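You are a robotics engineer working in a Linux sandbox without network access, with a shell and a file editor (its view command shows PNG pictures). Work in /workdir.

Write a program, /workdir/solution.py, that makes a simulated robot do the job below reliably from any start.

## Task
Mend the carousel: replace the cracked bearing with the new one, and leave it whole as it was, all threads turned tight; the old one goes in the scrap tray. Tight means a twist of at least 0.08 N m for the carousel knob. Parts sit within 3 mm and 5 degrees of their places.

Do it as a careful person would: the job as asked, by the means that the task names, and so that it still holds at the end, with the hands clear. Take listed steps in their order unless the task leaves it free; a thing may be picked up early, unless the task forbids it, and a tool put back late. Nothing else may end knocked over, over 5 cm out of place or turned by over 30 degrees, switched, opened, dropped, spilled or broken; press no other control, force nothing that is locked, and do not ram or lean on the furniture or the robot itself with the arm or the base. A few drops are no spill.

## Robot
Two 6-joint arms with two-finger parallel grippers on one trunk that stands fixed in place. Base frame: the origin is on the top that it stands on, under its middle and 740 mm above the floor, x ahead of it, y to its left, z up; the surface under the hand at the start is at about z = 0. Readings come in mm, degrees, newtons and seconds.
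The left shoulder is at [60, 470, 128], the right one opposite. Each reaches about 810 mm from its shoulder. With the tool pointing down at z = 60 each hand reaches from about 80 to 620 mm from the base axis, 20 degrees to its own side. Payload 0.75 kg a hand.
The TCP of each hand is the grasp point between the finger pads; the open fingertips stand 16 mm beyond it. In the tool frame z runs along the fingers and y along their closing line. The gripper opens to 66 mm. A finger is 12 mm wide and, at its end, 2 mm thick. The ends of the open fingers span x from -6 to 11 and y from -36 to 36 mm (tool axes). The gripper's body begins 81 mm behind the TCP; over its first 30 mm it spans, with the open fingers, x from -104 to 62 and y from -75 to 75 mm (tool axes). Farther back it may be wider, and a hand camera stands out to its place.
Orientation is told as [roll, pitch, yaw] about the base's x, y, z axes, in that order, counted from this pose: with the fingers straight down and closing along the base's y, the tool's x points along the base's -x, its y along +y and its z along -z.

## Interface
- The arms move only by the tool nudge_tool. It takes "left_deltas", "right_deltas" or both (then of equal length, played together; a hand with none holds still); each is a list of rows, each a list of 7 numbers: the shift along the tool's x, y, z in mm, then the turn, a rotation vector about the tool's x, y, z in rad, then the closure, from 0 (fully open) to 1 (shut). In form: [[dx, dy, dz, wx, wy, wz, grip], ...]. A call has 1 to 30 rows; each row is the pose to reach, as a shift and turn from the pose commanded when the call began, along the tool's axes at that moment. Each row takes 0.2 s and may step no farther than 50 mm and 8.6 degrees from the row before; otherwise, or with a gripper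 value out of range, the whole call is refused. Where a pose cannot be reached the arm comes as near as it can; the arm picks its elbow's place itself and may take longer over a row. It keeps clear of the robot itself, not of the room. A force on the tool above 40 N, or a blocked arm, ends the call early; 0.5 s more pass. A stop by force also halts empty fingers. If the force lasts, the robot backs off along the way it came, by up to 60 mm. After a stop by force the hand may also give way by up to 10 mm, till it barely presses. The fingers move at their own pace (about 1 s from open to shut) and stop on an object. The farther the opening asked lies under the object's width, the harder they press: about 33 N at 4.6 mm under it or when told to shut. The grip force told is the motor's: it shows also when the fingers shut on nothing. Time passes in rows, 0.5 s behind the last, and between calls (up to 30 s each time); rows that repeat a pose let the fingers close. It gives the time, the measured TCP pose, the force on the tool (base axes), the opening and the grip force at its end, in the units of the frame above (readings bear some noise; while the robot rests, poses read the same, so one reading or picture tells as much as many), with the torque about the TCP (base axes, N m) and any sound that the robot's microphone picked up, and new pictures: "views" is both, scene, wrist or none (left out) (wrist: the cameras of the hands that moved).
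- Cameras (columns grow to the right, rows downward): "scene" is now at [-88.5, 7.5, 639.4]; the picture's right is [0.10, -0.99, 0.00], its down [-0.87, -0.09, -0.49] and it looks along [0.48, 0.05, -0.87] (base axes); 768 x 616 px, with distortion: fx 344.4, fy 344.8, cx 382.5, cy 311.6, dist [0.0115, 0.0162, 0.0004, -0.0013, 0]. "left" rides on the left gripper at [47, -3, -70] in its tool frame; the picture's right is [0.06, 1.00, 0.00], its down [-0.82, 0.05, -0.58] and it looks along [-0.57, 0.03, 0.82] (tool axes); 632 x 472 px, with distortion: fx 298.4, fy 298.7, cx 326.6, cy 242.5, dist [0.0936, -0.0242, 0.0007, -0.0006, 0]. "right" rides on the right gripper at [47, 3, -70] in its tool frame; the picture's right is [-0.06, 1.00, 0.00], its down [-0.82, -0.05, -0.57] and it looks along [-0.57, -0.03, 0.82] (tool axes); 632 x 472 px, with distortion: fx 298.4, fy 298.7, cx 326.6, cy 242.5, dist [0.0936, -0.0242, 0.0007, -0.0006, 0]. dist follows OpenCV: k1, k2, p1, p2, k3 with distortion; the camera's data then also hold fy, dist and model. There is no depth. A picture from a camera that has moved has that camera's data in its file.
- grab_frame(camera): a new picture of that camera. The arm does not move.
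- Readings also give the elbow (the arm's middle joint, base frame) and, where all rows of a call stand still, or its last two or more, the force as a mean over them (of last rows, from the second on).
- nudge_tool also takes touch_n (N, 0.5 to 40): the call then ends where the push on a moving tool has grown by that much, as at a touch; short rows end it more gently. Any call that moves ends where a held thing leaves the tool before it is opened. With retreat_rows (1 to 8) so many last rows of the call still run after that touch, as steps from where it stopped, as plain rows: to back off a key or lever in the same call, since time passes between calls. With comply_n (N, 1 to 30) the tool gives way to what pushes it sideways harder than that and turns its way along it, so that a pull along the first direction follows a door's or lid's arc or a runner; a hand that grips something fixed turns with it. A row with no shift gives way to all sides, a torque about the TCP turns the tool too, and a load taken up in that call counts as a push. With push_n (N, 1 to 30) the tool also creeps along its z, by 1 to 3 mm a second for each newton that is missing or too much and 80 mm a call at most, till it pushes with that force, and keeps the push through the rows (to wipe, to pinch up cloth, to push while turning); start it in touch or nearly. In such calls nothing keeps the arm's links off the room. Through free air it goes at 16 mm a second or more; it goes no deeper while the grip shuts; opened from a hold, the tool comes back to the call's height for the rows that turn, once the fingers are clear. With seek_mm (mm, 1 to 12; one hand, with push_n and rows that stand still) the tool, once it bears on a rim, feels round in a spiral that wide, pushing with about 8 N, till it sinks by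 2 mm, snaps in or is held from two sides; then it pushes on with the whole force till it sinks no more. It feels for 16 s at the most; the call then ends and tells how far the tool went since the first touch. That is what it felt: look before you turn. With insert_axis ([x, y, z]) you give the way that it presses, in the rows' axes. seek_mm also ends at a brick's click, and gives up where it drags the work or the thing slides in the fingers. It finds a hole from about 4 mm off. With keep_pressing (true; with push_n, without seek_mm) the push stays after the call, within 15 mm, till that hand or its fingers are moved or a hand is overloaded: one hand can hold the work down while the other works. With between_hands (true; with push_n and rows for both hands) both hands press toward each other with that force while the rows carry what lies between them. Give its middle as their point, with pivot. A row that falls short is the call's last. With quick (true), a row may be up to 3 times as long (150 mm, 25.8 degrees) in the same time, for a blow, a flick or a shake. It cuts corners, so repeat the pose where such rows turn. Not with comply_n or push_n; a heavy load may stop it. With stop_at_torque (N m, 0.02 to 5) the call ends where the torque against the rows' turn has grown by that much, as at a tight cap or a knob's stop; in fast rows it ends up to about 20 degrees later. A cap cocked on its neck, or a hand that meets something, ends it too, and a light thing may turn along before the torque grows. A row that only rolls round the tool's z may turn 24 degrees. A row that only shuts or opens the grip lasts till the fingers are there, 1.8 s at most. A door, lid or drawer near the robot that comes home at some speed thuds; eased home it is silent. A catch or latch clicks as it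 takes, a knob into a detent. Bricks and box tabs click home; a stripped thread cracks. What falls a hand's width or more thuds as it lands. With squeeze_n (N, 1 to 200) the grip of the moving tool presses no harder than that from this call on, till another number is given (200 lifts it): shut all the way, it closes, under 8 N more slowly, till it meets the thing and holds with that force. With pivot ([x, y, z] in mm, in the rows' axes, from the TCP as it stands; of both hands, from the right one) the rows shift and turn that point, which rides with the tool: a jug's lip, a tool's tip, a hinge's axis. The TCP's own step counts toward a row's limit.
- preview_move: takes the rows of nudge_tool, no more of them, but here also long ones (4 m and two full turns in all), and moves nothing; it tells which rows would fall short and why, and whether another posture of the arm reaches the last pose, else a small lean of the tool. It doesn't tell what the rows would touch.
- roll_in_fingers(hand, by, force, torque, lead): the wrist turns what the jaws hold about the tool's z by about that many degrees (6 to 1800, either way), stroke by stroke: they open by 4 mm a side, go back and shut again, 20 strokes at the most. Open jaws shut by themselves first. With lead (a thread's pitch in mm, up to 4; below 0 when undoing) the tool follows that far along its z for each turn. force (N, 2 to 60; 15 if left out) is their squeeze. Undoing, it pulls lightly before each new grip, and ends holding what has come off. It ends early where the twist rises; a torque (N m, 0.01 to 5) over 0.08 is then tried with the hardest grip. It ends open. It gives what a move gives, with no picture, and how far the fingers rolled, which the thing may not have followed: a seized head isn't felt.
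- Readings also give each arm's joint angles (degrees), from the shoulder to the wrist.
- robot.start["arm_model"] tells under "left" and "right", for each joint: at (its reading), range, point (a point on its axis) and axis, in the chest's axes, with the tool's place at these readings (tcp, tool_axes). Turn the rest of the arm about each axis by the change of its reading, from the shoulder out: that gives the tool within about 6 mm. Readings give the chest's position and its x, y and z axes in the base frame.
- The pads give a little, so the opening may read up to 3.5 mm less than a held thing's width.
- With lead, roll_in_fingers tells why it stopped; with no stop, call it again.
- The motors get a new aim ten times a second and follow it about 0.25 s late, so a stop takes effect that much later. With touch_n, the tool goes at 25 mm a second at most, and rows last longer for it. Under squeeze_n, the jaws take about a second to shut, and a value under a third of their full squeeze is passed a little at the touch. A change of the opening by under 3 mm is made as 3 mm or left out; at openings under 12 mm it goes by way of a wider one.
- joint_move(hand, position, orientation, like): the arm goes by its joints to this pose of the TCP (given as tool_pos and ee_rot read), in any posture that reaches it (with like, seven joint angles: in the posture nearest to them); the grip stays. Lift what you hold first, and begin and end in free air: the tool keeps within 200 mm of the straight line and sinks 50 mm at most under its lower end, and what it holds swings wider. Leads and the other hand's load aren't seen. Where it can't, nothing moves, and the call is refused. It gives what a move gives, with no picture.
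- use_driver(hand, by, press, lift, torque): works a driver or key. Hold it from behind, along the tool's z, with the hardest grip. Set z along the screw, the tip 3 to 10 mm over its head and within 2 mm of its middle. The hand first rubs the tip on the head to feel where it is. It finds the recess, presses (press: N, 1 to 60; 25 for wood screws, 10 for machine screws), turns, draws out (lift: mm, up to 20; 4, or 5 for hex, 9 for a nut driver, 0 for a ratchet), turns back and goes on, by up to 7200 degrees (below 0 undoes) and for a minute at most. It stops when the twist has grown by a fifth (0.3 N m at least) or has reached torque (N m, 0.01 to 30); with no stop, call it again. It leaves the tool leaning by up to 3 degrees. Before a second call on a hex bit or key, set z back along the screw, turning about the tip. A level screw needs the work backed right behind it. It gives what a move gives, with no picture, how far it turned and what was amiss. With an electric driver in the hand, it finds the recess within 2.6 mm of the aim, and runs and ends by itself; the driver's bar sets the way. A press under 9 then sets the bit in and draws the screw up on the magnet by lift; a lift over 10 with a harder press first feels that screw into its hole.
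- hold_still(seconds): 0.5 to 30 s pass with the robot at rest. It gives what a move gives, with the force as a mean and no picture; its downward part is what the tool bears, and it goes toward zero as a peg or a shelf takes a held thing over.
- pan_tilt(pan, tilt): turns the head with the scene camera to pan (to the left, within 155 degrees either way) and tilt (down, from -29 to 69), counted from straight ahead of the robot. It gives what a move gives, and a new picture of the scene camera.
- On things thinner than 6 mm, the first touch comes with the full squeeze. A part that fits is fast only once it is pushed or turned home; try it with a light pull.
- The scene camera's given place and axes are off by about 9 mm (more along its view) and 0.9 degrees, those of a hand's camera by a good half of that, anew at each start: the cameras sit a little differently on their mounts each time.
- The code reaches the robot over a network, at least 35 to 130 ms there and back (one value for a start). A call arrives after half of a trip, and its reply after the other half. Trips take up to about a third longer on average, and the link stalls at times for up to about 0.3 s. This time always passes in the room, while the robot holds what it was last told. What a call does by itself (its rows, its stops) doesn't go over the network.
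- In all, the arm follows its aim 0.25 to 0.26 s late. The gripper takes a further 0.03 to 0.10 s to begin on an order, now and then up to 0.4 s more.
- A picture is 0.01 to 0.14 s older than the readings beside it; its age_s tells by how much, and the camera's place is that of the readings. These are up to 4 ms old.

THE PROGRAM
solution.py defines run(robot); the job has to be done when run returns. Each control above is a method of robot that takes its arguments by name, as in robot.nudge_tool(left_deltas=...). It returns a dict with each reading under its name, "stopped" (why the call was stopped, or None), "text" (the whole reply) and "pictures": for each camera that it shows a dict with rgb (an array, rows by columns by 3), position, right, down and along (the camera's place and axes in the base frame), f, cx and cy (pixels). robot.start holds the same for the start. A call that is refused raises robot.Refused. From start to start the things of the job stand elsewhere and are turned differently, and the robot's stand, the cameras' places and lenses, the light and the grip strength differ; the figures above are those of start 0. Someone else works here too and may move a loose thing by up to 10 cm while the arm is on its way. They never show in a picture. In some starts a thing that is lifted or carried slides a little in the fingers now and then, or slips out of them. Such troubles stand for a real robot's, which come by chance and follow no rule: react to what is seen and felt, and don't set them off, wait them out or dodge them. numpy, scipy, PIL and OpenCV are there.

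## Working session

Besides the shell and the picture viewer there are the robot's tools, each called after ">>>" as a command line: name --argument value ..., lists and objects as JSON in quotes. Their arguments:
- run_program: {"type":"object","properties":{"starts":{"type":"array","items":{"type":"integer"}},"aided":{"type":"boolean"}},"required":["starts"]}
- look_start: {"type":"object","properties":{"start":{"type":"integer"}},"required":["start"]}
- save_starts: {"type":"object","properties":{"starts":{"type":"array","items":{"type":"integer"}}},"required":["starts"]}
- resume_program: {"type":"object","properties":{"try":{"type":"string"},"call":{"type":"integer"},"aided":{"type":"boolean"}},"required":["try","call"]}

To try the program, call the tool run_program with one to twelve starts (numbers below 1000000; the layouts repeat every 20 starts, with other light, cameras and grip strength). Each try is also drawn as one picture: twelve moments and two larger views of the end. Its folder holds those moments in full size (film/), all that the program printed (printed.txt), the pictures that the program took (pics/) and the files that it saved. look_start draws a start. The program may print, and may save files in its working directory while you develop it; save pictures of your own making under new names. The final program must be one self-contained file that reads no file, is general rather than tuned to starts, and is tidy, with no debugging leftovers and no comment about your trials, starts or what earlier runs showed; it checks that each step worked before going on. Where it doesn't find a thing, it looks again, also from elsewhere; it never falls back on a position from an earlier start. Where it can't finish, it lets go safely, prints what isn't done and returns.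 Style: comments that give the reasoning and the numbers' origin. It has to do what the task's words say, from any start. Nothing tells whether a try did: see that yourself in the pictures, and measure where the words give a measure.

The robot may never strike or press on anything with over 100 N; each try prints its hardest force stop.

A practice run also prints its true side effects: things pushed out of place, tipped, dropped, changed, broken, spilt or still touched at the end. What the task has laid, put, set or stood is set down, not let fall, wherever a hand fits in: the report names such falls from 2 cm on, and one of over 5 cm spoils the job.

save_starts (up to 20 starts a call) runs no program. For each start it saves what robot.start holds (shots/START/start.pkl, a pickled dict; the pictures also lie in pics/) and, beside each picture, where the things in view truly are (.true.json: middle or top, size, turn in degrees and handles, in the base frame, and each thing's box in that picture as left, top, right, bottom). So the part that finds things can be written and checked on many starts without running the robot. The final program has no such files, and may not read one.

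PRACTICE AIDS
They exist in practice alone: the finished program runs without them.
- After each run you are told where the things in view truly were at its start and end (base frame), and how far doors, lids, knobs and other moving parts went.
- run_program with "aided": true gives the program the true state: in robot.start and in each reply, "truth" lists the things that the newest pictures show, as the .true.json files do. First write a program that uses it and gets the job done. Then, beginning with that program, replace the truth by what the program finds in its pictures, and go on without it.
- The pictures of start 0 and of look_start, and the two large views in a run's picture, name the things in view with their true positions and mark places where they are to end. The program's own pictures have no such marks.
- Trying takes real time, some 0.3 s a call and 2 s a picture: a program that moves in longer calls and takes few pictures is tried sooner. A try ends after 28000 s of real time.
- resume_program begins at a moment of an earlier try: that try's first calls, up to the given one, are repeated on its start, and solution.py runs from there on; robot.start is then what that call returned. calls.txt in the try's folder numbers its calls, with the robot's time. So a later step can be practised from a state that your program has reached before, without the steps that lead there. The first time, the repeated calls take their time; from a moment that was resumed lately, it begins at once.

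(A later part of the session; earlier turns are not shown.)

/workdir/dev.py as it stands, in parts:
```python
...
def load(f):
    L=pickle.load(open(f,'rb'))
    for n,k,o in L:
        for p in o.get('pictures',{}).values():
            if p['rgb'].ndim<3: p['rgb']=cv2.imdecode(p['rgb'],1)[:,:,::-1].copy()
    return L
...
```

```bash
cd /workdir && cat final/a_geometry.py final/b_shapes.py
```

```text
import cv2
import numpy as np
from scipy.ndimage import map_coordinates
from scipy.optimize import least_squares
from scipy.spatial.transform import Rotation

# ---------------------------------------------------------------- geometry

X, Y, UP = np.eye(3)
TOOL_DOWN = np.diag([-1.0, 1.0, -1.0])  # the tool's axes at roll = pitch = yaw = 0


def norm(v):
    return float(np.linalg.norm(v))


def unit(v):
    return v / np.maximum(np.linalg.norm(v, axis=-1, keepdims=True), 1e-12)


def turn(rotvec):
    return cv2.Rodrigues(np.asarray(rotvec, float))[0]


def turn_onto(a, b):
    """The smallest turn that takes direction a to direction b."""
    w = np.cross(a, b)
    return turn(unit(w) * np.arctan2(norm(w), a @ b))


def angle_between(a, b):
    return float(np.degrees(np.arctan2(norm(np.cross(a, b)), a @ b)))


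def level(v):
    return v * [1, 1, 0]


def heading(azimuth):
    return np.array([np.cos(azimuth), np.sin(azimuth), 0.0])


def nearest_rotation(M):
    u, _, vt = np.linalg.svd(np.asarray(M, float))
    return u @ vt


class Pose:
    """A place p and axes R (as columns). A part's pose is its foot, with its axis as the third."""

    def __init__(self, p, R=np.eye(3)):
        self.p, self.R = np.array(p, float), np.array(R, float)
        self.axis = self.R[:, 2]

    def __matmul__(self, other):
        return Pose(self.out_of(other.p), self.R @ other.R)

    def __add__(self, shift):
        return Pose(self.p + shift, self.R)

    def out_of(self, points):
        return self.p + points @ self.R.T

    def into(self, points):
        return (points - self.p) @ self.R

    def inverse(self):
        return Pose(-self.p @ self.R, self.R.T)

    def raised(self, height):
        return self + height * self.axis

    def moved(self, change):
        return Pose(self.p + change[:3], turn(change[3:]) @ self.R)

    def way_to(self, other):
        """The shift and the turn that lead to the other pose."""
        return np.r_[other.p - self.p, Rotation.from_matrix(other.R @ self.R.T).as_rotvec()]

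    def way_to_axis(self, other):
        """The same for a round part, whose turn about its own axis does not matter."""
        return self.way_to(Pose(other.p, turn_onto(self.axis, other.axis) @ self.R))


def spread_of(shift, tilt, axes=np.eye(3)):
    """The covariance of a pose that is off by shift (mm) along and tilt (degrees) about these axes."""
    both = np.kron(np.eye(2), axes)
    return both @ np.diag(np.r_[np.ones(3) * shift, np.ones(3) * np.radians(tilt)] ** 2) @ both.T


# ---------------------------------------------------------------- the things of the job

class Turned:
    """A round part. Its profile is a list of (radius, height) from the foot out, up and in again.

    rims: the profile's corners that show as a line even within the outline. faint: those that never do.
    """

    def __init__(self, profile, rims=(), faint=()):
        self.profile, self.rims, self.faint = np.array(profile, float), rims, faint
        self.radius, self.height = self.profile.max(0)
        d = unit(np.diff(self.profile, axis=0))
        self.normals = np.c_[d[:, 1], -d[:, 0]]

    def contour(self, eye, spacing):
        """Points on the lines that the part shows to an eye, and the lines' directions there."""
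        out, toward = max(np.hypot(eye[0], eye[1]), 1e-6), np.arctan2(eye[1], eye[0])
        found = []

        def faces_eye(k, angles):
            r, h = self.profile[k]
            return self.normals[k] @ [out * np.cos(angles) - r, np.full(len(angles), eye[2] - h)] > 0

        for k, normal in enumerate(self.normals):
            (r0, h0), (r1, h1) = self.profile[k:k + 2]
            before = self.normals[max(k - 1, 0)]
            if k not in self.faint and before[0] * normal[1] - before[1] * normal[0] > 0:
                angles = np.linspace(0, 2 * np.pi, max(16, int(2 * np.pi * r0 / spacing)), endpoint=False)
                below, above = faces_eye(k - 1, angles), faces_eye(k, angles)
                angles = toward + angles[(below | above) if k in self.rims else (below ^ above)]
                u = np.c_[np.cos(angles), np.sin(angles), 0 * angles]
                found.append(np.c_[r0 * u + h0 * UP, np.cross(UP, u)])
            if normal[0] > 0.3:
                graze = (r0 - normal[1] / normal[0] * (eye[2] - h0)) / out
                for side in (-1, 1) if abs(graze) < 0.97 else ():
                    u = heading(toward + side * np.arccos(graze))
                    found.append(line_points(r0 * u + h0 * UP, r1 * u + h1 * UP, spacing))
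        return np.vstack(found)

    def hides(self, eye, points):
        """For each point, whether the part stands between it and the eye."""
        reach = np.linalg.norm(points - eye, axis=1)
        ray = (points - eye) / reach[:, None]
        rise = ray[:, 2] + 1e-9
        a, b, c = (ray[:, :2] ** 2).sum(1), ray[:, :2] @ eye[:2], eye[:2] @ eye[:2]
        hidden = np.zeros(len(points), bool)
        profile = self.profile - [0.05, 0]  # shrunk by a hair, so that the part does not hide its own outline
        for (r0, h0), (r1, h1) in zip(profile, profile[1:]):
            if h0 == h1:
                t = (h0 - eye[2]) / rise
                rr = a * t * t + 2 * b * t + c
                hidden |= (t > 0) & (t < reach - 1.5) & (rr >= min(r0, r1) ** 2) & (rr <= max(r0, r1) ** 2)
                continue
            slope = (r1 - r0) / (h1 - h0)
            g, m = r0 + slope * (eye[2] - h0), slope * rise
            qa, qb = a - m * m + 1e-12, b - g * m
            root = qb * qb - qa * (c - g * g)
            for side in (-1, 1):
                t = (side * np.sqrt(np.maximum(root, 0)) - qb) / qa
                h = eye[2] + t * rise
                hidden |= (root > 0) & (t > 0) & (t < reach - 1.5) & (h >= min(h0, h1)) & (h <= max(h0, h1))
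        return hidden


class Edges:
    """A thing that is known by straight edges: (from, to, the side that it shows to, or zeros for all)."""

    def __init__(self, edges):
        self.edges = np.array(edges, float)
        self.radius = np.linalg.norm(self.edges[:, :2, :2], axis=2).max()
        self.height = self.edges[:, :2, 2].max()

    def contour(self, eye, spacing):
        return np.vstack([line_points(a, b, spacing) for a, b, side in self.edges if side @ (eye - a) >= 0])

    def hides(self, eye, points):
        return np.zeros(len(points), bool)


def line_points(a, b, spacing):
    n = int(norm(b - a) / spacing + 0.5)
    return np.c_[a + np.outer((np.arange(n) + 0.5) / max(n, 1), b - a), np.tile(unit(b - a), (n, 1))]


def ring(radius, height):
    return Turned([(BORE, 0), (radius, 0), (radius, height), (BORE, height), (BORE, 0)], rims=(2, 3))


def tray_shape(length, width, height, corner):
    """The rim and the near foot of an open box, without its rounded corners."""
    edges = []
    for out, far, half in ((X, length, width), (-X, length, width), (Y, width, length), (-Y, width, length)):
        middle, along = out * far / 2, np.cross(UP, out) * (half / 2 - corner)
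        edges += [(middle - along + height * UP, middle + along + height * UP, 0 * out),
                  (middle - along, middle + along, out)]
    return Edges(edges)


def fingertips(opening):
    """The outline of both fingers' ends as the hand's camera sees it, in the tool's frame."""
    corners = np.array([(12.3, 6.2, 0.6), (9.15, 0, 15.6), (-1.35, 0, 15.6), (-4.35, 0, -1.4)]) + Y * opening / 2
    return Edges([(a * [1, side, 1], b * [1, side, 1], 0 * UP) for a, b in zip(corners, corners[1:]) for side in (-1, 1)])


# All sizes in mm, as measured in close pictures of the parts.
BORE = 4.6
BASE = Turned([(0, 0), (74.8, 0), (74.4, 24.3), (73.7, 24.9), (13, 24.9), (13, 32), (4, 32), (4, 147.4), (2.9, 148.4),
               (2.9, 156.8), (1.8, 158), (0, 158)], rims=(5,), faint=(1, 7, 9))
BEARING = ring(17.9, 16)
DISH = Turned([(BORE, 0), (18, 0), (63, 2.95), (66.05, 12), (62.5, 12), (58, 5), (12.6, 4), (12.6, 30), (BORE, 30), (BORE, 0)],
              rims=(2, 3, 4, 7, 8))
SPACER = ring(8.9, 34)
DISC = Turned([(BORE, 0), (56.5, 0.5), (56.5, 3.6), (13, 3.6), (13, 24), (BORE, 24), (BORE, 0)], rims=(1, 2, 4, 5))
COLLAR = ring(13.9, 12)
KNOB = Turned([(3, 0), (7.95, 0), (7.95, 10.2), (13.4, 11.85), (13.4, 21.9), (9.25, 26), (0, 26)])
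TRAY = tray_shape(120, 90, 30, corner=9)


class Thing:
    """colour: as Survey tells it. pose: where it was last seen; None for a part on the spindle or in the hand."""

    def __init__(self, name, shape, colour):
        self.name, self.shape, self.colour, self.pose = name, shape, np.array(colour), None

    def stack(self):
        return [(self.shape, 0)]


class Carousel(Thing):
    """parts: what is on its spindle, from the bottom up."""

    def __init__(self, parts, colour):
        super().__init__("carousel", BASE, colour)
        self.parts = list(parts)

    def stack(self):
        return [(BASE, 0)] + [(part.shape, part.seat) for part in self.parts]


class Part(Thing):
    """seat: the height of its foot on the carousel. It is gripped grip mm above its foot, where the jaws read
    width mm, with the fingers tilted so far that the spindle's top stays short of the gripper's body."""

    def __init__(self, name, shape, colour, seat, grip, width, tilt, squeeze=22):
        super().__init__(name, shape, colour)
        self.seat, self.width, self.squeeze = seat, width, squeeze
        R = TOOL_DOWN @ turn(np.radians(tilt) * Y)
        # Its pose in the tool: near the fingertips' middle; but a part that is to be rolled lies on the tool's own axis.
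        self.held = Pose(np.array([3.9 if tilt else 0, 0, 10]) - grip * R[:, 2], R)
```

```bash
cd /workdir && cat final/c_view.py final/e_table.py; cat dev.py; ls t exp; cat t/show.py t/pics.py
```

```text
# ---------------------------------------------------------------- seeing

class View:
    """A picture and the pose of its camera (axes: right, down, along)."""

    def __init__(self, picture):
        self.rgb = np.ascontiguousarray(picture["rgb"][:, :, :3])
        axes = nearest_rotation([picture["right"], picture["down"], picture["along"]])
        self.camera = Pose(picture["position"], axes.T)
        self.focal = np.array([picture["f"], picture.get("fy", picture["f"])], float)
        self.centre = np.array([picture["cx"], picture["cy"]], float)
        self.dist = np.array(picture.get("dist", np.zeros(5)), float)
        # The lens blurs light, not grey values: only in linear light does an edge keep its place.
        self.light = cv2.GaussianBlur((self.rgb.astype(np.float32) / 255) ** 2.2, (0, 0), 0.7)
        self.free = np.zeros(self.rgb.shape[:2], np.uint8)  # 1 where the robot is not in the way
        self.free[4:-4, 4:-4] = 1
        self.maps = []

    def project(self, points):
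        c = self.camera.into(points)
        x, y = np.moveaxis(np.clip(c[..., :2] / np.maximum(c[..., 2:], 1), -30, 30), -1, 0)
        k1, k2, p1, p2, k3 = self.dist
        r2 = np.minimum(x * x + y * y, 2.5)  # the lens's formula holds only as far as the corners
        gain = 1 + r2 * (k1 + r2 * (k2 + r2 * k3))
        return self.centre + self.focal * np.stack([x * gain + 2 * p1 * x * y + p2 * (r2 + 2 * x * x),
                                                    y * gain + 2 * p2 * x * y + p1 * (r2 + 2 * y * y)], -1)

    def at_height(self, pixels, z):
        matrix = np.array([[self.focal[0], 0, self.centre[0]], [0, self.focal[1], self.centre[1]], [0, 0, 1]])
        xy = cv2.undistortPoints(np.asarray(pixels, float).reshape(-1, 1, 2), matrix, self.dist).reshape(-1, 2)
        rays = np.c_[xy, np.ones(len(xy))] @ self.camera.R.T
        return self.camera.p + rays * ((z - self.camera.p[2]) / np.minimum(rays[:, 2:], -1e-3))

    def sample(self, image, pixels, how=cv2.INTER_LINEAR):
        return cv2.remap(image, np.ascontiguousarray(pixels, np.float32), None, how, borderMode=cv2.BORDER_REPLICATE)

    def shows(self, points):
        return self.sample(self.free, self.project(points)[:, None], cv2.INTER_NEAREST)[:, 0] > 0

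    def block(self, corners, margin):
        """Marks the convex body with these corners as in the way."""
        part = np.linspace(0, 1, 9)[:, None, None, None]
        points = (corners[:, None] * part + corners[None] * (1 - part)).reshape(-1, 3)
        points = points[self.camera.into(points)[:, 2] > 8]
        if len(points):
            hull = cv2.convexHull(np.round(self.project(points)).astype(np.int32))
            cv2.fillConvexPoly(self.free, hull, 0)
            cv2.polylines(self.free, [hull], True, 0, 2 * margin)

    def edges(self, pixels, normals, reach):
        """The likeliest edge within reach of each pixel along its normal: its offset and its contrast."""
        steps = np.arange(-reach - 1.5, reach + 1.6, 0.5)
        along = np.c_[normals[:, 1], -normals[:, 0]][:, None]
        line = pixels[:, None] + steps[:, None] * normals[:, None]
        light = sum(self.sample(self.light, line + s * along) for s in (-1, 0, 1)) / 3
        slope = np.linalg.norm(light[:, 2:] - light[:, :-2], axis=2)
        left, mid, right = slope[:, :-2], slope[:, 1:-1], slope[:, 2:]
        # Grain grows with the root of the light, so that is what a slope is measured against.
        contrast = 100 * mid / np.sqrt(light[:, 2:-2].mean(2) + 0.01) * ((mid > left) & (mid >= right))
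        offset = steps[2:-2] + 0.25 * (left - right) / np.minimum(left - 2 * mid + right, -1e-9)
        best = (np.minimum(contrast, 15) * np.exp(-(steps[2:-2] / reach) ** 2)).argmax(1)
        rows = np.arange(len(best))
        return np.clip(offset[rows, best], -reach, reach), contrast[rows, best]

    def match(self, pixels, normals, reach):
        """For every shift within reach, the share of an outline that then lies on edges running its way."""
        pad = 250
        if not self.maps:
            grey = cv2.GaussianBlur(np.sqrt(self.light + 0.01), (0, 0), 0.7)
            gx, gy = cv2.Sobel(grey, -1, 1, 0), cv2.Sobel(grey, -1, 0, 1)
            slopes = [np.linalg.norm(gx * np.cos(a) + gy * np.sin(a), axis=2) for a in np.arange(8) * np.pi / 8]
            for k in range(8):
                # Strong edges count no more than clear ones; what is hidden counts a little.
                m = cv2.GaussianBlur(np.clip((slopes[k] - slopes[k - 4]) / 0.15, 0, 1).astype(np.float32), (0, 0), 0.8)
                self.maps.append(np.pad(np.where(self.free > 0, m, 0.25), pad, constant_values=0.25))
        ways = np.round(np.arctan2(normals[:, 1], normals[:, 0]) * 8 / np.pi).astype(int) % 8
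        corners, size = np.round(pixels).astype(int) + pad - reach, 2 * reach + 1
        return sum(self.maps[k][y:y + size, x:x + size] for (x, y), k in zip(corners, ways)) / len(ways)


class Fit:
    """Lays the outline of shapes that share one axis on the edges in a picture.

    stack: (shape, height of its foot). pose: a guess. spread: the covariance of that guess.
    others: (shape, pose) of what may stand in front. The results are pose, quality (the share of the
    outline that lies on edges) and weight (the inverse covariance that the picture alone gives).
    """

    def __init__(self, view, stack, pose, spread, others=()):
        self.view, self.stack, self.pose, self.others = view, stack, pose, list(others)
        self.prior, self.moved = np.linalg.inv(spread), np.zeros(6)
        self.weight, self.quality = np.zeros((6, 6)), 0.0
        self.search(spread)
        for reach in (5, 4, 3, 2, 2):
            self.refine(reach)
        self.spread = np.linalg.inv(self.weight + self.prior)

    def outline(self):
        """The visible points of the outline, about three pixels apart, their pixels and normals."""
        view, eye = self.view, self.view.camera.p
        bodies = [(shape, self.pose.raised(h)) for shape, h in self.stack]
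        rows = []
        for shape, pose in bodies:
            contour = shape.contour(pose.into(eye), 3 * norm(pose.raised(shape.height / 2).p - eye) / view.focal[0])
            rows.append(np.c_[pose.out_of(contour[:, :3]), contour[:, 3:] @ pose.R.T])
        rows = np.vstack(rows)
        rows = rows[view.shows(rows[:, :3])]
        for shape, pose in bodies + self.others:
            rows = rows[~shape.hides(pose.into(eye), pose.into(rows[:, :3]))]
        pixels = view.project(rows[:, :3])
        along = unit(view.project(rows[:, :3] + 0.1 * rows[:, 3:]) - pixels)
        return rows[:, :3], pixels, np.c_[-along[:, 1], along[:, 0]]

    def slopes(self, points):
        """How the points' pixels change with a shift and with a turn about the foot."""
        pixels = self.view.project(points)
        shift = np.stack([self.view.project(points + 0.01 * e) - pixels for e in np.eye(3)], -1) / 0.01
        return np.concatenate([shift, np.cross((points - self.pose.p)[:, None], shift)], -1)

    def move(self, change):
        self.pose = self.pose.moved(change)
        self.moved += change

    def search(self, spread):
        """Tries all likely shifts and sizes of the outline in the picture, and moves to the best."""
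        points, pixels, normals = self.outline()
        if len(points) < 15:
            return
        slopes = self.slopes(points)
        scatter = slopes.mean(0) @ spread @ slopes.mean(0).T + 4 * np.eye(2)
        reach = int(min(3 * np.sqrt(scatter.diagonal().max()), 120))
        shifts = np.stack(np.meshgrid(*[np.arange(-reach, reach + 1)] * 2), -1)
        unlikely = np.einsum("ijk,kl,ijl->ij", shifts, np.linalg.inv(scatter), shifts)
        sight, arms = points.mean(0) - self.view.camera.p, pixels - pixels.mean(0)
        size = min(np.sqrt(sight @ spread[:3, :3] @ sight) / (sight @ sight), 0.12)
        best = (-np.inf, 0 * arms)
        for s in np.linspace(-2, 2, 2 * min(int(size * np.linalg.norm(arms, axis=1).mean()), 6) + 3):
            score = self.view.match(pixels + arms * s * size, normals, reach) - 0.01 * (unlikely + s * s)
            if score.max() > best[0]:
                best = (score.max(), arms * s * size + shifts.reshape(-1, 2)[score.argmax()])
        J = slopes.reshape(-1, 6)
        self.move(np.linalg.solve(J.T @ J / len(points) + self.prior, J.T @ best[1].ravel() / len(points)))

    def refine(self, reach):
        points, pixels, normals = self.outline()
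        self.quality = 0.0
        if len(points) < 15:
            return
        offset, contrast = self.view.edges(pixels, normals, reach)
        J = np.einsum("ni,nij->nj", normals, self.slopes(points))
        change = np.zeros(6)
        for _ in range(5):
            # Neighbouring points err alike, so each counts as if it were off by a whole pixel.
            trust = np.clip((contrast - 1) / 5, 0, 1) / (1 + ((offset - J @ change) / (0.3 * reach)) ** 2) ** 2
            self.weight = J.T @ (J * trust[:, None])
            change = np.linalg.solve(self.weight + self.prior, J.T @ (trust * offset) - self.prior @ self.moved)
        self.move(change)
        self.quality = float(np.mean((abs(offset - J @ change) < 0.8) & (contrast > 2.5)))


def best_fit(view, stack, guess, spread, others=()):
    """A fit tries shifts and sizes, but only small leans: if it ends poorly, it starts again from leaning guesses."""
    best = Fit(view, stack, guess, spread, others)
    middle = Pose(guess.raised(stack[-1][1] / 2 + stack[-1][0].height / 2).p)
    variances, axes = np.linalg.eigh(spread[3:, 3:])
    for lean in (sign * 1.3 * np.sqrt(v) * axis for v, axis in zip(variances, axes.T) for sign in (-1, 1)):
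        if best.quality < 0.7 and norm(np.cross(lean, guess.axis)) > np.radians(1.5):
            leaning = middle.moved(np.r_[0, 0, 0, lean]) @ middle.inverse() @ guess
            best = max(best, Fit(view, stack, leaning, spread, others), key=lambda fit: fit.quality)
    return best


# ---------------------------------------------------------------- the table as a whole

CELL = 5.0
GRID = np.stack(np.meshgrid(np.arange(-100, 660, CELL), np.arange(-700, 700, CELL), [0.0], indexing="ij"), -1)[:, :, 0]


class Survey:
    """The table in a picture of the scene camera.

    tints: redness, blueness and brightness, as logarithms against the table's own colour, which cancels the light.
    """

    def __init__(self, view):
        self.view, self.pixels = view, view.project(GRID)
        light = np.log(view.light + 0.004)
        before_robot = (abs(GRID[..., 0] - 230) < 170) & (abs(GRID[..., 1]) < 330)
        red, green, blue = np.moveaxis(light - np.median(view.sample(light, self.pixels)[before_robot], 0), -1, 0)
        self.tints = np.dstack([red - green, blue - green, green])

    def clearance(self):
        """For each cell of the grid, how far the bare table reaches round it."""
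        smooth = cv2.GaussianBlur(self.tints, (0, 0), 1.5)
        # Sun and shade tint the table a little, and softly; things do so strongly, or have sharp edges.
        change = cv2.morphologyEx(smooth, cv2.MORPH_GRADIENT, np.ones((5, 5)))
        bare = (abs(smooth) < [0.25, 0.35, 1.6]).all(2) & (change < [0.12, 0.14, 0.4]).all(2) & (self.view.free > 0)
        bare = self.view.sample(bare.astype(np.uint8), self.pixels, cv2.INTER_NEAREST)
        bare = cv2.morphologyEx(bare, cv2.MORPH_OPEN, np.ones((7, 7)))
        return CELL * cv2.distanceTransform(np.pad(bare, 1), cv2.DIST_L2, 5)[1:-1, 1:-1]

    def patches(self, thing, height):
        """Places where a patch of this thing's colour and size shows at this height, the likeliest first."""
        likeness = np.exp(-0.5 * (((self.tints - thing.colour) / [0.16, 0.18, 0.55]) ** 2).sum(2)).astype(np.float32)
        above = self.view.sample(cv2.GaussianBlur(likeness, (0, 0), 1), self.view.project(GRID + height * UP))
        size = 0.6 * thing.shape.radius / CELL
        score = cv2.GaussianBlur(above, (0, 0), size) - cv2.GaussianBlur(above, (0, 0), 2.5 * size)
        peaks = np.argwhere((score == cv2.dilate(score, np.ones((9, 9)))) & (score > 0.05))
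        return [GRID[i, j] for i, j in sorted(peaks, key=lambda p: -score[p[0], p[1]])[:6]]

    def find(self, thing, height=None):
        """The best fit of an upright thing among the patches of its colour, or None."""
        stack = thing.stack()
        yaws = np.arange(0, np.pi, np.pi / 12) if thing.shape is TRAY else [0]
        spread = spread_of([thing.shape.radius / 5 + 2] * 2 + [6], [1, 1, 8])
        for place in self.patches(thing, height or thing.shape.height * 0.7):
            fit = max((Fit(self.view, stack, Pose(place, turn(yaw * UP)), spread) for yaw in yaws), key=lambda f: f.quality)
            if fit.quality > 0.45:
                return fit
        return None
import glob,pickle,json,sys,time,numpy as np,cv2
np.set_printoptions(precision=2,suppress=True,linewidth=220)
def src(upto='z'):
    return ''.join(open(f).read() for f in sorted(glob.glob('/workdir/final/*.py')) if f.split('/')[-1][0]<=upto)
def load(f):
    L=pickle.load(open(f,'rb'))
    for n,k,o in L:
        for p in o.get('pictures',{}).values():
            if p['rgb'].ndim<3: p['rgb']=cv2.imdecode(p['rgb'],1)[:,:,::-1].copy()
    return L
def overlay(v,fits,sc=2,mask=True,crop=None,flip=False):
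    im=v.rgb[:,:,::-1].copy()
    if mask: im[(v.free==0),0]=np.minimum(im[(v.free==0),0].astype(int)+30,255)
    im=cv2.resize(im,None,fx=sc,fy=sc,interpolation=cv2.INTER_CUBIC); U=[]
    for f in fits:
        P,uv,n=f.outline()
        if len(P)==0: continue
        off,c=v.edges(uv,n,2); U.append(uv)
        for q,o,cc in zip(uv,off,c):
            cv2.circle(im,(int(round(((q[0]+.5)*sc-.5)*16)),int(round(((q[1]+.5)*sc-.5)*16))),10,(0,255,0) if abs(o)<0.8 and cc>2.5 else (0,0,255),-1,cv2.LINE_AA,4)
    if crop and U:
        U=np.vstack(U); c=(U.min(0)+U.max(0))/2*sc; x=int(np.clip(c[0]-crop[0]/2,0,max(im.shape[1]-crop[0],0))); y=int(np.clip(c[1]-crop[1]/2,0,max(im.shape[0]-crop[1],0))); im=im[y:y+crop[1],x:x+crop[0]]
    return np.ascontiguousarray(im[::-1,::-1] if flip else im)
def label(im,s): cv2.putText(im,s,(3,14),0,0.5,(0,255,255),1); return im
def grid(ims,cols,path='/workdir/v/a.png'):
    H=max(i.shape[0] for i in ims);W=max(i.shape[1] for i in ims)
    ims=[cv2.copyMakeBorder(np.ascontiguousarray(i),0,H-i.shape[0],0,W-i.shape[1],0) for i in ims]
    while len(ims)%cols: ims.append(ims[0]*0)
    cv2.imwrite(path,np.vstack([np.hstack(ims[i:i+cols]) for i in range(0,len(ims),cols)]))
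def shot(i):
    s=pickle.load(open(f'/workdir/shots/{i}/start.pkl','rb')); T={}
    for f in glob.glob(f'/workdir/shots/{i}/pics/*.true.json'):
        for t in json.load(open(f))['things']: T[t['name']]=t
    return s,T
def ba(fits,P,mk,free,its,minq=0.45,prior=1.0):
    """fits: [(Fit,key)]; mk(P,key)->stack. Adjusts shape parameters."""
    from scipy.spatial import cKDTree
    for it in range(its):
        H=np.eye(len(free))*prior; b=np.zeros(len(free))
        for f,key in fits:
            f.stack=mk(P,key); f.refine(2); f.refine(2)
            if f.quality<minq: continue
            X,uv,n=f.outline(); off,c=f.view.edges(uv,n,2); w=np.clip((c-1)/5,0,1)/(1+(off/0.7)**2)**2
            J=np.einsum('ni,nij->nj',n,f.slopes(X)); Jp=np.zeros((len(uv),len(free))); st=f.stack
            for j,k in enumerate(free):
                f.stack=mk(dict(P,**{k:P[k]+0.02}),key)
                if all(np.array_equal(getattr(a[0],'profile',getattr(a[0],'edges',0)),getattr(b_[0],'profile',getattr(b_[0],'edges',0))) for a,b_ in zip(st,f.stack)): continue
                _,u2,_=f.outline(); d,i=cKDTree(u2).query(uv); Jp[:,j]=np.where(d<0.2,((u2[i]-uv)*n).sum(1)/0.02,0)
            f.stack=st
            A=J.T@(J*w[:,None])+f.prior; B=J.T@(Jp*w[:,None]); H+=Jp.T@(Jp*w[:,None])-B.T@np.linalg.solve(A,B); b+=Jp.T@(w*off)
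        d=np.linalg.solve(H,b)
        for k,x in zip(free,d): P[k]+=1.2*np.clip(x,-.7,.7)
    print({k:round(float(P[k]),2) for k in free}); print(np.round([f.quality for f,_ in fits],2))
def replay(run):
    """yields (name,kwargs,reply,truth dict) of a logged run"""
    T={}
    for n,k,o in load(f'/workdir/runs/{run}/log.pkl'):
        for t in o.get('truth',[]) or []: T[t['name']]=t
        yield n,k,o,dict(T)
G={}
def make(name): return object.__new__(G[name])
exp:
e1.py
e10.py
e2.py
e3.py
e4.py
e5.py
e6.py
e7.py
e8.py
e9.py
lib.py

t:
a.py
cal.py
fing.py
pics.py
scenes.py
show.py
spots.py
stiff.py
track.py
from dev import *
run,a,b=sys.argv[1],int(sys.argv[2]),int(sys.argv[3]); full=len(sys.argv)>4
L=pickle.load(open(f'runs/{run}/log.pkl','rb'))
for i in range(a,min(b+1,len(L))):
    n,k,o=L[i]; h='left' if 'left_deltas' in k or k.get('hand')=='left' else 'right'
    if h+'_tool_pos' not in o: print(i,n,k); continue
    rows=k.get(h+'_deltas',[])
    print(i,n,h[0],len(rows),np.round(rows[-1],2) if rows else '',{x:y for x,y in k.items() if 'deltas' not in x},'t',o['t'],o[h+'_tool_pos'],o[h+'_ee_rot'],'F',o[h+'_ft_force'],'T',o[h+'_ft_torque'],'w',o[h+'_gripper_width'],'q',o[h+'_joint angles'],o['stopped'] or '')
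    if full: print(o['text'][:900]); print(np.round(rows,3))
    if 'truth' in o and o.get('pictures'): print('      ',[(t['name'].split()[-1],t['centre'],t['tilt']) for t in o['truth'] if 'centre' in t and ('bearing' in t['name'] or 'base' in t['name'])])
from dev import *
# pics.py run cols scale [x0,y0,x1,y1] calls...
run,cols,sc=sys.argv[1],int(sys.argv[2]),float(sys.argv[3]); a=sys.argv[4:]
box=[int(x) for x in a.pop(0).split(',')] if ',' in a[0] else None
L=pickle.load(open(f'runs/{run}/log.pkl','rb')); ims=[]
for i in map(int,a):
    for c,p in L[i][2]['pictures'].items():
        im=cv2.imdecode(p['rgb'],1)
        if c!='scene': im=im[::-1,::-1]
        if box: im=im[box[1]:box[3],box[0]:box[2]]
        ims.append(label(cv2.resize(im,None,fx=sc,fy=sc,interpolation=cv2.INTER_CUBIC if sc>1 else cv2.INTER_AREA),f'{i} {c}'))
grid(ims,cols)
```

```bash
cd /workdir && ls runs; grep -n "slide_on" -A45 runs/016_start23/dev.txt | cut -c1-230 | head -70; echo; grep -n "slide_on" -A30 runs/016_start20/dev.txt | cut -c1-230 | head -50
```

```text
002_start7
003_start10
004_start10
005_start10
006_start10
007_start10
008_start10
008_start7
009_start10
010_start20
010_start21
010_start22
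010_start23
010_start24
010_start25
010_start26
010_start27
010_start28
010_start29
011_start10
012_start10
013_start10
014_start10
015_start10
015_start20
015_start23
015_start25
016_start10
016_start20
016_start23
016_start25
194:332 == slide_on new bearing t=548
195-336   hold new bearing w 34.7 q [0.74 0.73] in [0.91 0.01 0.5 ] [array([-0.1 , -0.08,  0.26]), array([-0.12, -0.07,  0.32])] [-0.1, -0.2] at [294.19 101.53 172.82] [([300.0, 99.0, 182.0], 100.0, 0, 336)]
196-342   settle 6 [0.57 0.3  0.59] [ 0.03 -0.18 -0.  ] q [66. 23. 78.  2. 32.  2.]
197-343       go [292.04  96.14 179.22] lag [ 0.48  0.24 -0.39] F [-0.6  1.9  1.2]
198-344       go [292.04  96.14 176.72] lag [0.63 0.35 0.23] F [0.  0.2 1.6]
199-345       go [292.05  96.15 174.22] lag [ 0.89  0.25 -0.18] F [-0.8  0.   1.2]
200-346       go [292.05  96.15 171.72] lag [ 0.83 -0.04 -0.07] F [0.7 1.  1.6]
201-347       go [292.06  96.15 169.22] lag [1.06 0.27 0.43] F [ 0.2 -0.3  1.5]
202-348       go [292.06  96.16 166.72] lag [0.88 0.68 2.02] F [-1.8  0.2  2.4]
203-349       go [292.07  96.16 164.22] lag [0.75 0.98 4.4 ] F [-4.  -2.7  6.2]
204-349   lower 147.42602767137288 rel [  0.72   1.13 147.43] at [294.77 101.68 147.34] aim [294.06 100.55 142.91] F [-4.  -2.7  6.2]
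205-349 on.py", line 1200, in run
206-    j=Job(r); j.prepare(); P([(t.name,t.pose.p,r.true(t.name)) for t in j.standing()]); j.mend(); snap(j); j.rest(*j.arms); j.head.look()
207-                                                                                        ~~~~~~^^
208-  File "solution.py", line 1101, in mend
209:    self.slide_on(arm, part, self.pick_up(arm, part))
210-    ~~~~~~~~~~~~~^^^^^^^^^^^^^^^^^^^^^^^^^^^^^^^^^^^^
211-  File "solution.py", line 1144, in g
212-    r=f(self,*a,**k)
213:  File "solution.py", line 1076, in slide_on
214-    raise Trouble(f"stuck at {foot}")
215-<run_path>.Trouble: stuck at 147.42602767137288
216-

207:335 == slide_on new bearing t=537
208-339   hold new bearing w 35.0 q [0.76 0.76] in [ 0.63 -0.16 -1.04] [array([-0.01,  0.25, -0.03]), array([ 0.  ,  0.26, -0.05])] [0.1, 0.1] at [298.76 152.47 170.46] [([301.0, 150.0, 179.0], -81.0, 0, 339)]
209-346   settle 7 [ 1.03 -0.61  1.66] [ 0.05 -0.19 -0.  ] q [69. 35. 59. -0. 41.  4.]
210-347       go [298.35 148.21 178.36] lag [-0.64  0.63  0.94] F [-0.3  1.   2.6]
211-348       go [298.35 148.21 175.86] lag [-0.53  0.84  1.94] F [1.1 0.1 1.2]
212-349       go [298.35 148.21 173.36] lag [-0.41  0.66 -0.06] F [-0.3  1.2  2.1]
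213-350       go [298.35 148.21 170.86] lag [-0.29  0.18  0.24] F [0.5 1.3 1.5]
214-351       go [298.35 148.21 168.36] lag [-0.38  0.19  0.74] F [0.  1.2 1.9]
215-352       go [298.34 148.21 165.86] lag [0.24 0.6  2.03] F [0.6 1.5 2.8]
216-353       go [298.34 148.22 163.36] lag [0.55 0.61 2.43] F [0.  0.9 1.6]
217-354       go [298.34 148.22 160.86] lag [0.77 0.53 2.33] F [1.3 1.6 0.9]
218-355       go [298.34 148.22 158.36] lag [0.78 0.43 2.83] F [-0.5  1.4  1.5]
219-356       go [298.33 148.23 152.36] lag [1.01 0.76 3.12] F [0.2 2.3 1.3]
220-356   lower 135.1368173434085 rel [  1.     0.87 135.14] at [300.52 152.1  135.51] aim [299.52 151.23 132.37] F [0.2 2.3 1.3]
221-356 ion.py", line 1200, in run
222-    j=Job(r); j.prepare(); P([(t.name,t.pose.p,r.true(t.name)) for t in j.standing()]); j.mend(); snap(j); j.rest(*j.arms); j.head.look()
223-                                                                                        ~~~~~~^^
224-  File "solution.py", line 1101, in mend
225:    self.slide_on(arm, part, self.pick_up(arm, part))
226-    ~~~~~~~~~~~~~^^^^^^^^^^^^^^^^^^^^^^^^^^^^^^^^^^^^
227-  File "solution.py", line 1144, in g
228-    r=f(self,*a,**k)
229:  File "solution.py", line 1076, in slide_on
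230-    raise Trouble(f"stuck at {foot}")
231-<run_path>.Trouble: stuck at 135.1368173434085
232-
```

```bash
cd /workdir && grep -n "slide_on" -B12 -A48 runs/015_start23/dev.txt | cut -c1-230 | head -90; cat exp/e10.py; ls runs/016_start23 runs/016_start23/snap
```

```text
180-268   lower True at [ 450.62 -109.55    7.88] aim [ 448.11 -110.      3.75] F [-0.6 -0.4  5.8]
181-273   sight r cracked bearing q=0.66 [ 455.32 -105.34    2.46] d [ 7.21  4.66 -1.54] lean [-0.06  0.02] sd [0.21 0.22 0.35] [([458.0, -108.0, 12.0], -123.0, 0, 273)]
182-276   sight r carousel q=0.86 [287.08 104.21  -0.03] d [0.54 1.13 0.66] lean [-0.06 -0.44] sd [0.12 0.2  0.28] [([292.0, 101.0, 79.0], -89.0, 0, 276)]
183-279   sight r carousel q=0.98 [287.06 102.93  -0.55] d [-0.02 -1.28 -0.52] lean [-0.09 -0.2 ] sd [0.64 0.98 0.56] [([292.0, 101.0, 79.0], -89.0, 0, 279)]
184-279 == pick_up new bearing t=460
185-283   sight r new bearing q=0.91 [269.57 -32.43  -1.35] d [-0.54  2.08 -0.42] lean [-0.03 -0.04] sd [0.3  0.54 1.21] [([273.0, -37.0, 8.0], 97.0, 0, 283)]
186-286   sight r new bearing q=0.79 [268.11 -35.91   0.01] d [-1.45 -3.48  1.36] lean [-0.41 -0.52] sd [0.18 0.37 0.2 ] [([273.0, -37.0, 8.0], 97.0, 0, 286)]
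187-288   sight r new bearing q=0.70 [268.56 -34.77  -0.48] d [ 0.44  1.15 -0.48] lean [-0.15  0.16] sd [0.12 0.21 0.11] [([273.0, -37.0, 8.0], 97.0, 0, 288)]
188-290   settle 2 [0.24 0.05 0.57] [ 0.17  0.23 -0.  ] q [ 63.  18. 123.   5.  -6.  -1.]
189-292       go [265.09 -38.77  38.5 ] lag [-0.75  0.16 -0.39] F [-0.5  0.6 -3.3]
190-292   lift [-0.75  0.09 -0.41] F [-0.5  0.6 -3.3]
191-293   hold new bearing w 34.7 q [0.75 0.76] in [-1.63 -0.   -0.32] [array([0.28, 0.  , 0.09]), array([ 0.27, -0.  ,  0.11])] [-0.1, -0.2] at [266.69 -33.77  19.5 ] [([271.0, -36.0, 28.0], 97.0, 0, 293)]
192:293 == slide_on new bearing t=480
193-297   hold new bearing w 34.7 q [0.78 0.78] in [-1.35  0.   -0.23] [array([ 0.06,  0.05, -0.11]), array([ 0.07,  0.05, -0.14])] [0.0, 0.0] at [286.84 103.04 172.61] [([291.0, 100.0, 182.0], 100.0, 0, 297)]
194-301   settle 4 [ 0.08 -0.15  1.08] [0.18 0.07 0.  ] q [67. 23. 77.  2. 35.  2.]
195-302       go [284.97  97.8  177.64] lag [ 0.06  0.01 -0.16] F [ 1.1 -0.1  0.5]
196-303       go [284.97  97.81 174.64] lag [ 0.   -0.1   0.34] F [-0.1  0.4  1.5]
197-304       go [284.98  97.82 171.64] lag [0.31 0.1  0.24] F [1.  0.1 2.2]
198-305       go [284.98  97.83 168.64] lag [ 0.34  0.09 -0.77] F [-1.   0.9  1.7]
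199-306       go [284.99  97.84 165.64] lag [ 0.39  0.27 -1.18] F [0.3 1.  0.4]
200-307       go [284.99  97.85 162.64] lag [ 0.49  0.57 -1.19] F [-0.2  0.9  1.4]
201-308       go [285.    97.86 159.64] lag [0.35 0.07 0.03] F [-0.2  0.8  1.3]
202-309       go [285.    97.88 156.64] lag [ 0.47  0.05 -1.68] F [-0.8 -1.   1.3]
203-309   lower False at [287.3  102.43 135.75] aim [286.84 102.46 137.45] F [-0.8 -1.   1.3]
204-310       go [285.01  97.89 151.68] lag [ 0.26 -0.05 -0.51] F [-0.2  0.8  1.8]
205-311       go [285.02  97.91 146.73] lag [ 0.35  0.02 -0.29] F [0.3 0.7 1.6]
206-312       go [285.03  97.93 141.77] lag [ 0.34 -0.28 -0.13] F [-0.1  0.6  2.3]
207-313       go [285.04  97.94 136.82] lag [ 0.23 -0.19  0.72] F [-0.2  1.5  1.7]
208-314       go [285.05  97.96 131.86] lag [ 0.22 -0.52  0.06] F [0.2 0.1 2. ]
209-315       go [285.05  97.98 126.9 ] lag [ 0.36 -0.09 -0.25] F [0.1 2.1 1.9]
210-316       go [285.06  97.99 121.95] lag [ 0.36 -0.4   1.  ] F [0.9 1.1 1. ]
211-317       go [285.07  98.01 116.99] lag [ 0.13 -0.51  0.37] F [0.5 1.5 1.9]
212-318       go [285.08  98.03 112.03] lag [ 0.23 -0.23 -0.69] F [-0.3  0.6  1.5]
213-319       go [285.09  98.05 107.08] lag [ 0.31 -0.34 -1.02] F [0.7 0.6 0.9]
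214-320       go [285.09  98.06 102.12] lag [ 0.1  -0.16 -0.87] F [0.  0.4 1.4]
215-321       go [285.1   98.08  97.16] lag [ 0.19 -0.17 -0.53] F [0.1 1.3 1.5]
216-322       go [285.11  98.1   92.21] lag [ 0.09  0.12 -0.07] F [-0.5  0.7  1.2]
217-323       go [285.12  98.11  87.25] lag [-0.32 -0.32 -1.04] F [0.1 0.5 0.7]
218-324       go [285.13  98.13  82.29] lag [ 0.05  0.18 -0.58] F [0.  0.7 2.4]
219-325       go [285.13  98.15  77.34] lag [ 0.28  0.22 -0.03] F [-0.7 -0.4  2.5]
220-326       go [285.14  98.17  72.38] lag [ 0.05 -0.1  -0.99] F [ 0.1 -0.1  1.4]
221-327       go [285.15  98.18  67.42] lag [-0.17  0.2  -0.23] F [0.5 0.8 1.4]
222-328       go [285.16  98.2   62.47] lag [-0.17 -0.32 -1.57] F [-0.6 -1.2  1.6]
223-329       go [285.17  98.22  57.51] lag [-0.17 -0.43 -0.32] F [0.3 0.6 1.5]
224-330       go [285.18  98.23  52.56] lag [-0.5  -0.64  0.24] F [0.  2.  1.4]
225-331       go [285.18  98.25  47.6 ] lag [-0.32  0.36  2.78] F [-0.4 -2.1  4.8]
226-332       go [285.19  98.27  42.64] lag [-0.26  0.35  7.64] F [-4.  -7.8 11.5]
227-332   lower True at [286.88 103.28  31.12] aim [287.02 102.85  23.45] F [-4.  -7.8 11.5]
228-333       go [273.91  70.52 -18.03] lag [10.86 27.74 66.54] F [ 2.5  3.1 26.8]
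229-333 .take(self.robot.nudge_tool(**{self.hand + "_deltas": rows}, **options))
230-                     ~~~~~~~~~~~~~~~~~~~~~^^^^^^^^^^^^^^^^^^^^^^^^^^^^^^^^^^^^^^^^^^^^
231-  File "solution.py", line 1118, in g
232-    o=s.old[s.n+1][2] if s.n+1<len(s.old) else f(**k); s.log.append((n,k,o)); s.n+=1; s.note(o)
233-                                               ~^^^^^
236-           ~~~~~~~~~~~~^^
239-Refused: row 1 steps farther than a row can; nothing moved
240-
def run(robot):
    r=Rec(robot,'011_start10',220)
    try:
        j=Job(r); j.prepare(); left,arm=j.arms
        while len(j.carousel.parts)>1:
            part=j.carousel.parts[-1]; a=j.use(j.carousel.pose.p); j.set_down(a,part,j.pull_off(a,part),j.spots[part])
        snap(j)
        def rep(s): arm.look(); P(s,brief(arm),r.true('cracked'),r.true('base'),'\n      L',left.tool.p if left.take(r.last) else 0,left.force)
        j.hold_down(left); P(brief(left)); left.look(); j.head.look()
        pose=j.reach_round(arm,j.old); held=j.grip(arm,j.old,pose); q=arm.joints; z=arm.tool.p[2]; rep('grip'); j.head.look(); left.look()
        for f in range(4,36,3):
            arm.exert(q,f*UP); rep(f)
            if arm.tool.p[2]-z>6: break
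        arm.relax(); rep('relax'); left.look()
        for k in range(3):
            j.lift(arm,arm.tool@held,held,10); rep('lift')
    except Exception:
        P(_tb.format_exc()[-400:])
    finally:
        r.save()
runs/016_start23:
calls.txt
dev.txt
film
film.png
fits
log.pkl
pics
printed.txt
snap
solution.py

runs/016_start23/snap:
154.pkl
180.pkl
207.pkl
233.pkl
262.pkl
313.pkl
32.pkl
7.pkl
```

```bash
cd /workdir && grep -l roll_in_fingers runs/*/calls.txt; grep -n roll_in runs/*/calls.txt | cut -c1-200 | head; cat > t/a.py <<'E'
from dev import *
for run in ['002_start7','003_start10','004_start10','005_start10']:
    try: L=pickle.load(open(f'runs/{run}/log.pkl','rb'))
    except Exception as e: print(run,e); continue
    for i,(n,k,o) in enumerate(L):
        if n=='roll_in_fingers': print(run,i,k,'\n',o['text'][:700],'\n before',L[i-1][2]['left_tool_pos'],L[i-1][2]['left_ee_rot'],L[i-1][2]['t'],[x for x in o if x not in L[i-1][2]])
L=pickle.load(open('runs/016_start25/log.pkl','rb'))
for i in range(len(L)-3,len(L)): print(i,L[i][0],L[i][2]['text'][:600],'\n')
E
./py t/a.py; cat runs/016_start23/printed.txt; grep -n "roll\|comes" runs/016_start23/dev.txt | cut -c1-200 | head -30
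```

```text
runs/004_start10/calls.txt
runs/004_start10/calls.txt:21:21 84.8 s roll_in_fingers
runs/004_start10/calls.txt:24:24 151.7 s roll_in_fingers
runs/004_start10/calls.txt:27:27 228.7 s roll_in_fingers
runs/004_start10/calls.txt:30:30 307.5 s roll_in_fingers
23:48   roll 150 False w 50.1 [293.77 103.98 164.92] T [-0.07, 0.0, 0.03] F [-1.4  2.1  0. ]
26:59   roll -150 False w 24.1 [294.16 103.08 165.76] T [0.02, 0.27, -0.05] F [0.2 0.1 1.6]
28:61   comes_off False 0.1
29:63   roll 150 False w 50.1 [294.28 104.18 165.52] T [-0.03, -0.06, 0.02] F [-1.2  3.1 -0.6]
32:71   roll -150 False w 25.7 [294.   102.88 170.33] T [-0.04, 0.17, -0.09] F [-0.3  1.3 -1.2]
34:73   comes_off False 0.0
35:75   roll 150 False w 49.8 [294.5  102.97 170.43] T [0.04, 0.04, 0.01] F [ 1.6 -2.7  1.2]
38:81   roll -150 False w 26.0 [294.35 103.08 171.85] T [-0.04, 0.19, -0.08] F [0.8 0.4 1.8]
40:83   comes_off False -0.0
41:85   roll 150 False w 50.1 [294.27 103.58 171.99] T [-0.04, -0.08, 0.06] F [-1.1  0.7 -0.2]
44:92   roll -150 False w 26.0 [294.3  102.78 172.1 ] T [-0.07, 0.13, -0.03] F [ 0.4 -0.2 -2.5]
46:94   comes_off False -0.0
47:96   roll 150 False w 50.1 [294.51 103.57 172.34] T [-0.03, 0.02, 0.04] F [-1.1 -1.4 -0.2]
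50:101   roll -150 False w 25.7 [294.16 102.38 175.55] T [0.02, 0.14, -0.02] F [-0.3  1.3  1.5]
52:103   comes_off False 0.1
53:105   roll 150 False w 49.8 [294.16 102.28 176.04] T [0.03, -0.01, 0.03] F [ 1.3 -1.3  0.3]
56:111   roll -150 False w 26.0 [293.88 102.28 173.48] T [-0.01, 0.17, -0.05] F [ 0.3 -1.4 -2.1]
58:113   comes_off False 0.3
59:115   roll 150 False w 50.1 [293.29 103.19 175.51] T [0.07, -0.01, 0.04] F [-0.4 -0.1 -0.3]
62:121   roll -150 False w 25.7 [293.76 102.09 175.66] T [-0.02, 0.15, -0.04] F [-0.2  0.1 -1.6]
64:123   comes_off False 0.1
65:125   roll 150 False w 49.8 [293.39 103.69 176.75] T [0.03, 0.04, 0.02] F [ 0.5 -0.1 -0.1]
68:135   roll -150 False w 26.0 [293.49 102.89 175.01] T [-0.07, -0.03, -0.03] F [-0.4  1.  -1.2]
71:138   comes_off True 5.3Traceback (most recent call last):
  File "/workdir/t/a.py", line 6, in <module>
    if n=='roll_in_fingers': print(run,i,k,'\n',o['text'][:700],'\n before',L[i-1][2]['left_tool_pos'],L[i-1][2]['left_ee_rot'],L[i-1][2]['t'],[x for x in o if x not in L[i-1][2]])
                                                                            ~~~~~~~~~^^^^^^^^^^^^^^^^^
KeyError: 'left_tool_pos'
```

```bash
cd /workdir && cat > t/a.py <<'E'
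from dev import *
L=pickle.load(open(f'runs/004_start10/log.pkl','rb'))
for i,(n,k,o) in enumerate(L):
    if n=='roll_in_fingers' and i<25: print(i,k,'\n',o['text'][:600],'\n before',L[i-2][2].get('left_tool_pos'),L[i-2][2].get('left_ee_rot'),[x for x in o if x not in L[0][2]])
L=pickle.load(open('runs/016_start25/log.pkl','rb'))
for i in range(len(L)-3,len(L)): print(i,L[i][0],L[i][2]['text'][:500],'\n')
E
./py t/a.py; ./py t/show.py 016_start25 $(($(wc -l < runs/016_start25/calls.txt)-6)) 400 | cut -c1-260
```

```text
21 {'hand': 'left', 'by': -720, 'lead': -1.25, 'force': 20} 
 t: 84.8
left_tool_pos: [253.4, 49.7, 176.1]
left_ee_rot: [-2.7, -0.6, 83.1]
left_ft_force: [1.4, -2.5, 0.7]
left_mean force: [1.07, -2.2, 1.07]
left_ft_torque: [0.06, 0.01, 0.0]
left_gripper_width: 65.9
left_grasp_force: 0.1
left_joint angles: [66.4, 20.2, 0.0, 72.3, -2.6, 86.6, 149.6]
left_elbow: [123.7, 323.9, 388.9]
right_tool_pos: [211.2, -55.4, 161.8]
right_ee_rot: [0.1, -48.8, 69.8]
right_ft_force: [0.4, -0.7, 0.8]
right_mean force: [0.0, 0.13, -0.2]
right_ft_torque: [0.01, 0.04, -0.06]
right_gripper_width: 65.9
right_grasp_force: 0.0
right_joint angles: [69.9, -6.4, 0.0, 124.1, 0.2, 13. 
 before None None ['left_mean force', 'right_mean force', 'fingers rolled', 'strokes']
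24 {'hand': 'left', 'by': -720, 'lead': -1.25, 'force': 20} 
 t: 151.7
left_tool_pos: [252.9, 48.0, 177.7]
left_ee_rot: [-1.8, 0.8, 107.3]
left_ft_force: [0.2, 0.1, 0.8]
left_mean force: [0.82, -1.61, 0.91]
left_ft_torque: [0.05, 0.05, 0.0]
left_gripper_width: 65.9
left_grasp_force: 0.0
left_joint angles: [66.2, 20.4, 0.0, 71.6, -1.7, 86.9, 173.5]
left_elbow: [125.1, 323.1, 388.0]
right_tool_pos: [211.2, -55.0, 161.8]
right_ee_rot: [-0.1, -48.9, 70.1]
right_ft_force: [-0.3, 0.3, -0.3]
right_mean force: [-0.01, 0.04, 0.07]
right_ft_torque: [0.0, -0.02, 0.0]
right_gripper_width: 65.9
right_grasp_force: 0.1
right_joint angles: [70.0, -6.4, 0.0, 124.1, -0.3, 
 before None None ['left_mean force', 'right_mean force', 'fingers rolled', 'strokes']
145 nudge_tool t: 276.4
left_tool_pos: [-20.3, 118.7, 215.5]
left_ee_rot: [1.0, -4.0, -102.4]
left_ft_force: [-1.1, -3.8, 1.8]
left_ft_torque: [0.01, -0.05, 0.02]
left_gripper_width: 25.8
left_grasp_force: 20.0
left_joint angles: [103.5, -2.4, 0.0, 95.3, -1.1, 83.1, 1.1]
left_elbow: [49.0, 424.0, 429.9]
right_tool_pos: [291.1, -465.0, 306.4]
right_ee_rot: [1.4, -2.3, -1.3]
right_ft_force: [0.1, 0.8, -0.9]
right_ft_torque: [0.0, -0.03, 0.01]
right_gripper_width: 66.0
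right_grasp_force: 0.1
right_joint angles: [ 

146 nudge_tool t: 277.8
left_tool_pos: [-22.8, 120.0, 153.8]
left_ee_rot: [1.3, -4.0, -102.6]
left_ft_force: [0.9, -1.2, 0.6]
left_ft_torque: [0.02, -0.01, -0.07]
left_gripper_width: 25.8
left_grasp_force: 19.4
left_joint angles: [104.1, -0.7, 0.0, 105.3, -1.5, 71.5, 1.9]
left_elbow: [46.2, 415.9, 429.1]
left hand out of reach, approached as far as the arm can: row 4 (row 4: the arm would meet the robot's body; short by 25.0 mm and 0.0 degrees)
right_tool_pos: [291.1, -465.0, 306.4]
right_ee_rot: [1.4, -2.3, - 

147 nudge_tool t: 278.5
left_tool_pos: [-22.8, 120.0, 153.5]
left_ee_rot: [1.3, -3.9, -102.6]
left_ft_force: [0.0, -0.8, 0.5]
left_mean force: [0.2, -0.68, 0.54]
left_ft_torque: [0.03, 0.01, -0.02]
left_gripper_width: 25.8
left_grasp_force: 19.0
left_joint angles: [104.1, -0.7, 0.0, 105.3, -1.5, 71.5, 1.9]
left_elbow: [46.2, 415.9, 429.1]
right_tool_pos: [291.1, -465.0, 306.4]
right_ee_rot: [1.4, -2.3, -1.3]
right_ft_force: [-0.1, -0.2, 1.5]
right_mean force: [0.15, 0.16, -0.09]
right_ft_torque: [-0.03, -0.01, 

141 nudge_tool l 3 [  1.07  -0.28 -11.57   0.    -0.03   0.01   1.  ] {} t 263.8 [245.3, 91.7, 197.3] [-3.3, 2.2, 85.2] F [-1.9, 3.7, -2.7] T [-0.07, 0.0, 0.01] w 25.8 q [64.7, 9.7, 0.0, 83.5, -1.7, 83.2, 150.1] 
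142 nudge_tool l 1 [0. 0. 0. 0. 0. 0. 1.] {'views': 'wrist'} t 264.5 [245.3, 91.5, 197.5] [-3.3, 2.2, 85.2] F [-0.7, 3.5, -2.6] T [-0.07, -0.02, 0.05] w 25.8 q [64.7, 9.7, 0.0, 83.5, -1.7, 83.2, 150.1] 
       [('bearing', [230.0, -18.0, 8.0], 0), ('base', [249.0, 101.0, 79.0], 0)]
143 nudge_tool l 2 [ -1.28  -0.81 -24.9    0.01   0.01  -0.     1.  ] {} t 265.6 [245.4, 91.5, 215.7] [-3.3, 2.0, 85.1] F [0.6, 0.8, -2.4] T [-0.04, -0.02, 0.02] w 25.8 q [64.7, 9.7, 0.0, 80.0, -1.8, 86.8, 149.9] 
144 nudge_tool l 30 [ 14.18 197.28  -6.48  -0.01   0.07   2.33   1.  ] {} t 272.2 [48.8, 91.1, 215.2] [-1.6, -3.5, -48.2] F [0.1, -4.5, 1.3] T [0.02, -0.02, 0.02] w 25.8 q [92.4, 1.3, 0.0, 91.0, -1.3, 84.1, 44.2] 
145 nudge_tool l 18 [ 65.9  -34.89  -3.25   0.02   0.     0.95   1.  ] {} t 276.4 [-20.3, 118.7, 215.5] [1.0, -4.0, -102.4] F [-1.1, -3.8, 1.8] T [0.01, -0.05, 0.02] w 25.8 q [103.5, -2.4, 0.0, 95.3, -1.1, 83.1, 1.1] 
146 nudge_tool l 9 [ 11.82  -3.13 177.74  -0.     0.02   0.     1.  ] {} t 277.8 [-22.8, 120.0, 153.8] [1.3, -4.0, -102.6] F [0.9, -1.2, 0.6] T [0.02, -0.01, -0.07] w 25.8 q [104.1, -0.7, 0.0, 105.3, -1.5, 71.5, 1.9] 
147 nudge_tool l 1 [0. 0. 0. 0. 0. 0. 1.] {'views': 'wrist'} t 278.5 [-22.8, 120.0, 153.5] [1.3, -3.9, -102.6] F [0.0, -0.8, 0.5] T [0.03, 0.01, -0.02] w 25.8 q [104.1, -0.7, 0.0, 105.3, -1.5, 71.5, 1.9] 
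       [('bearing', [230.0, -18.0, 8.0], 0), ('base', [249.0, 101.0, 79.0], 0)]
```

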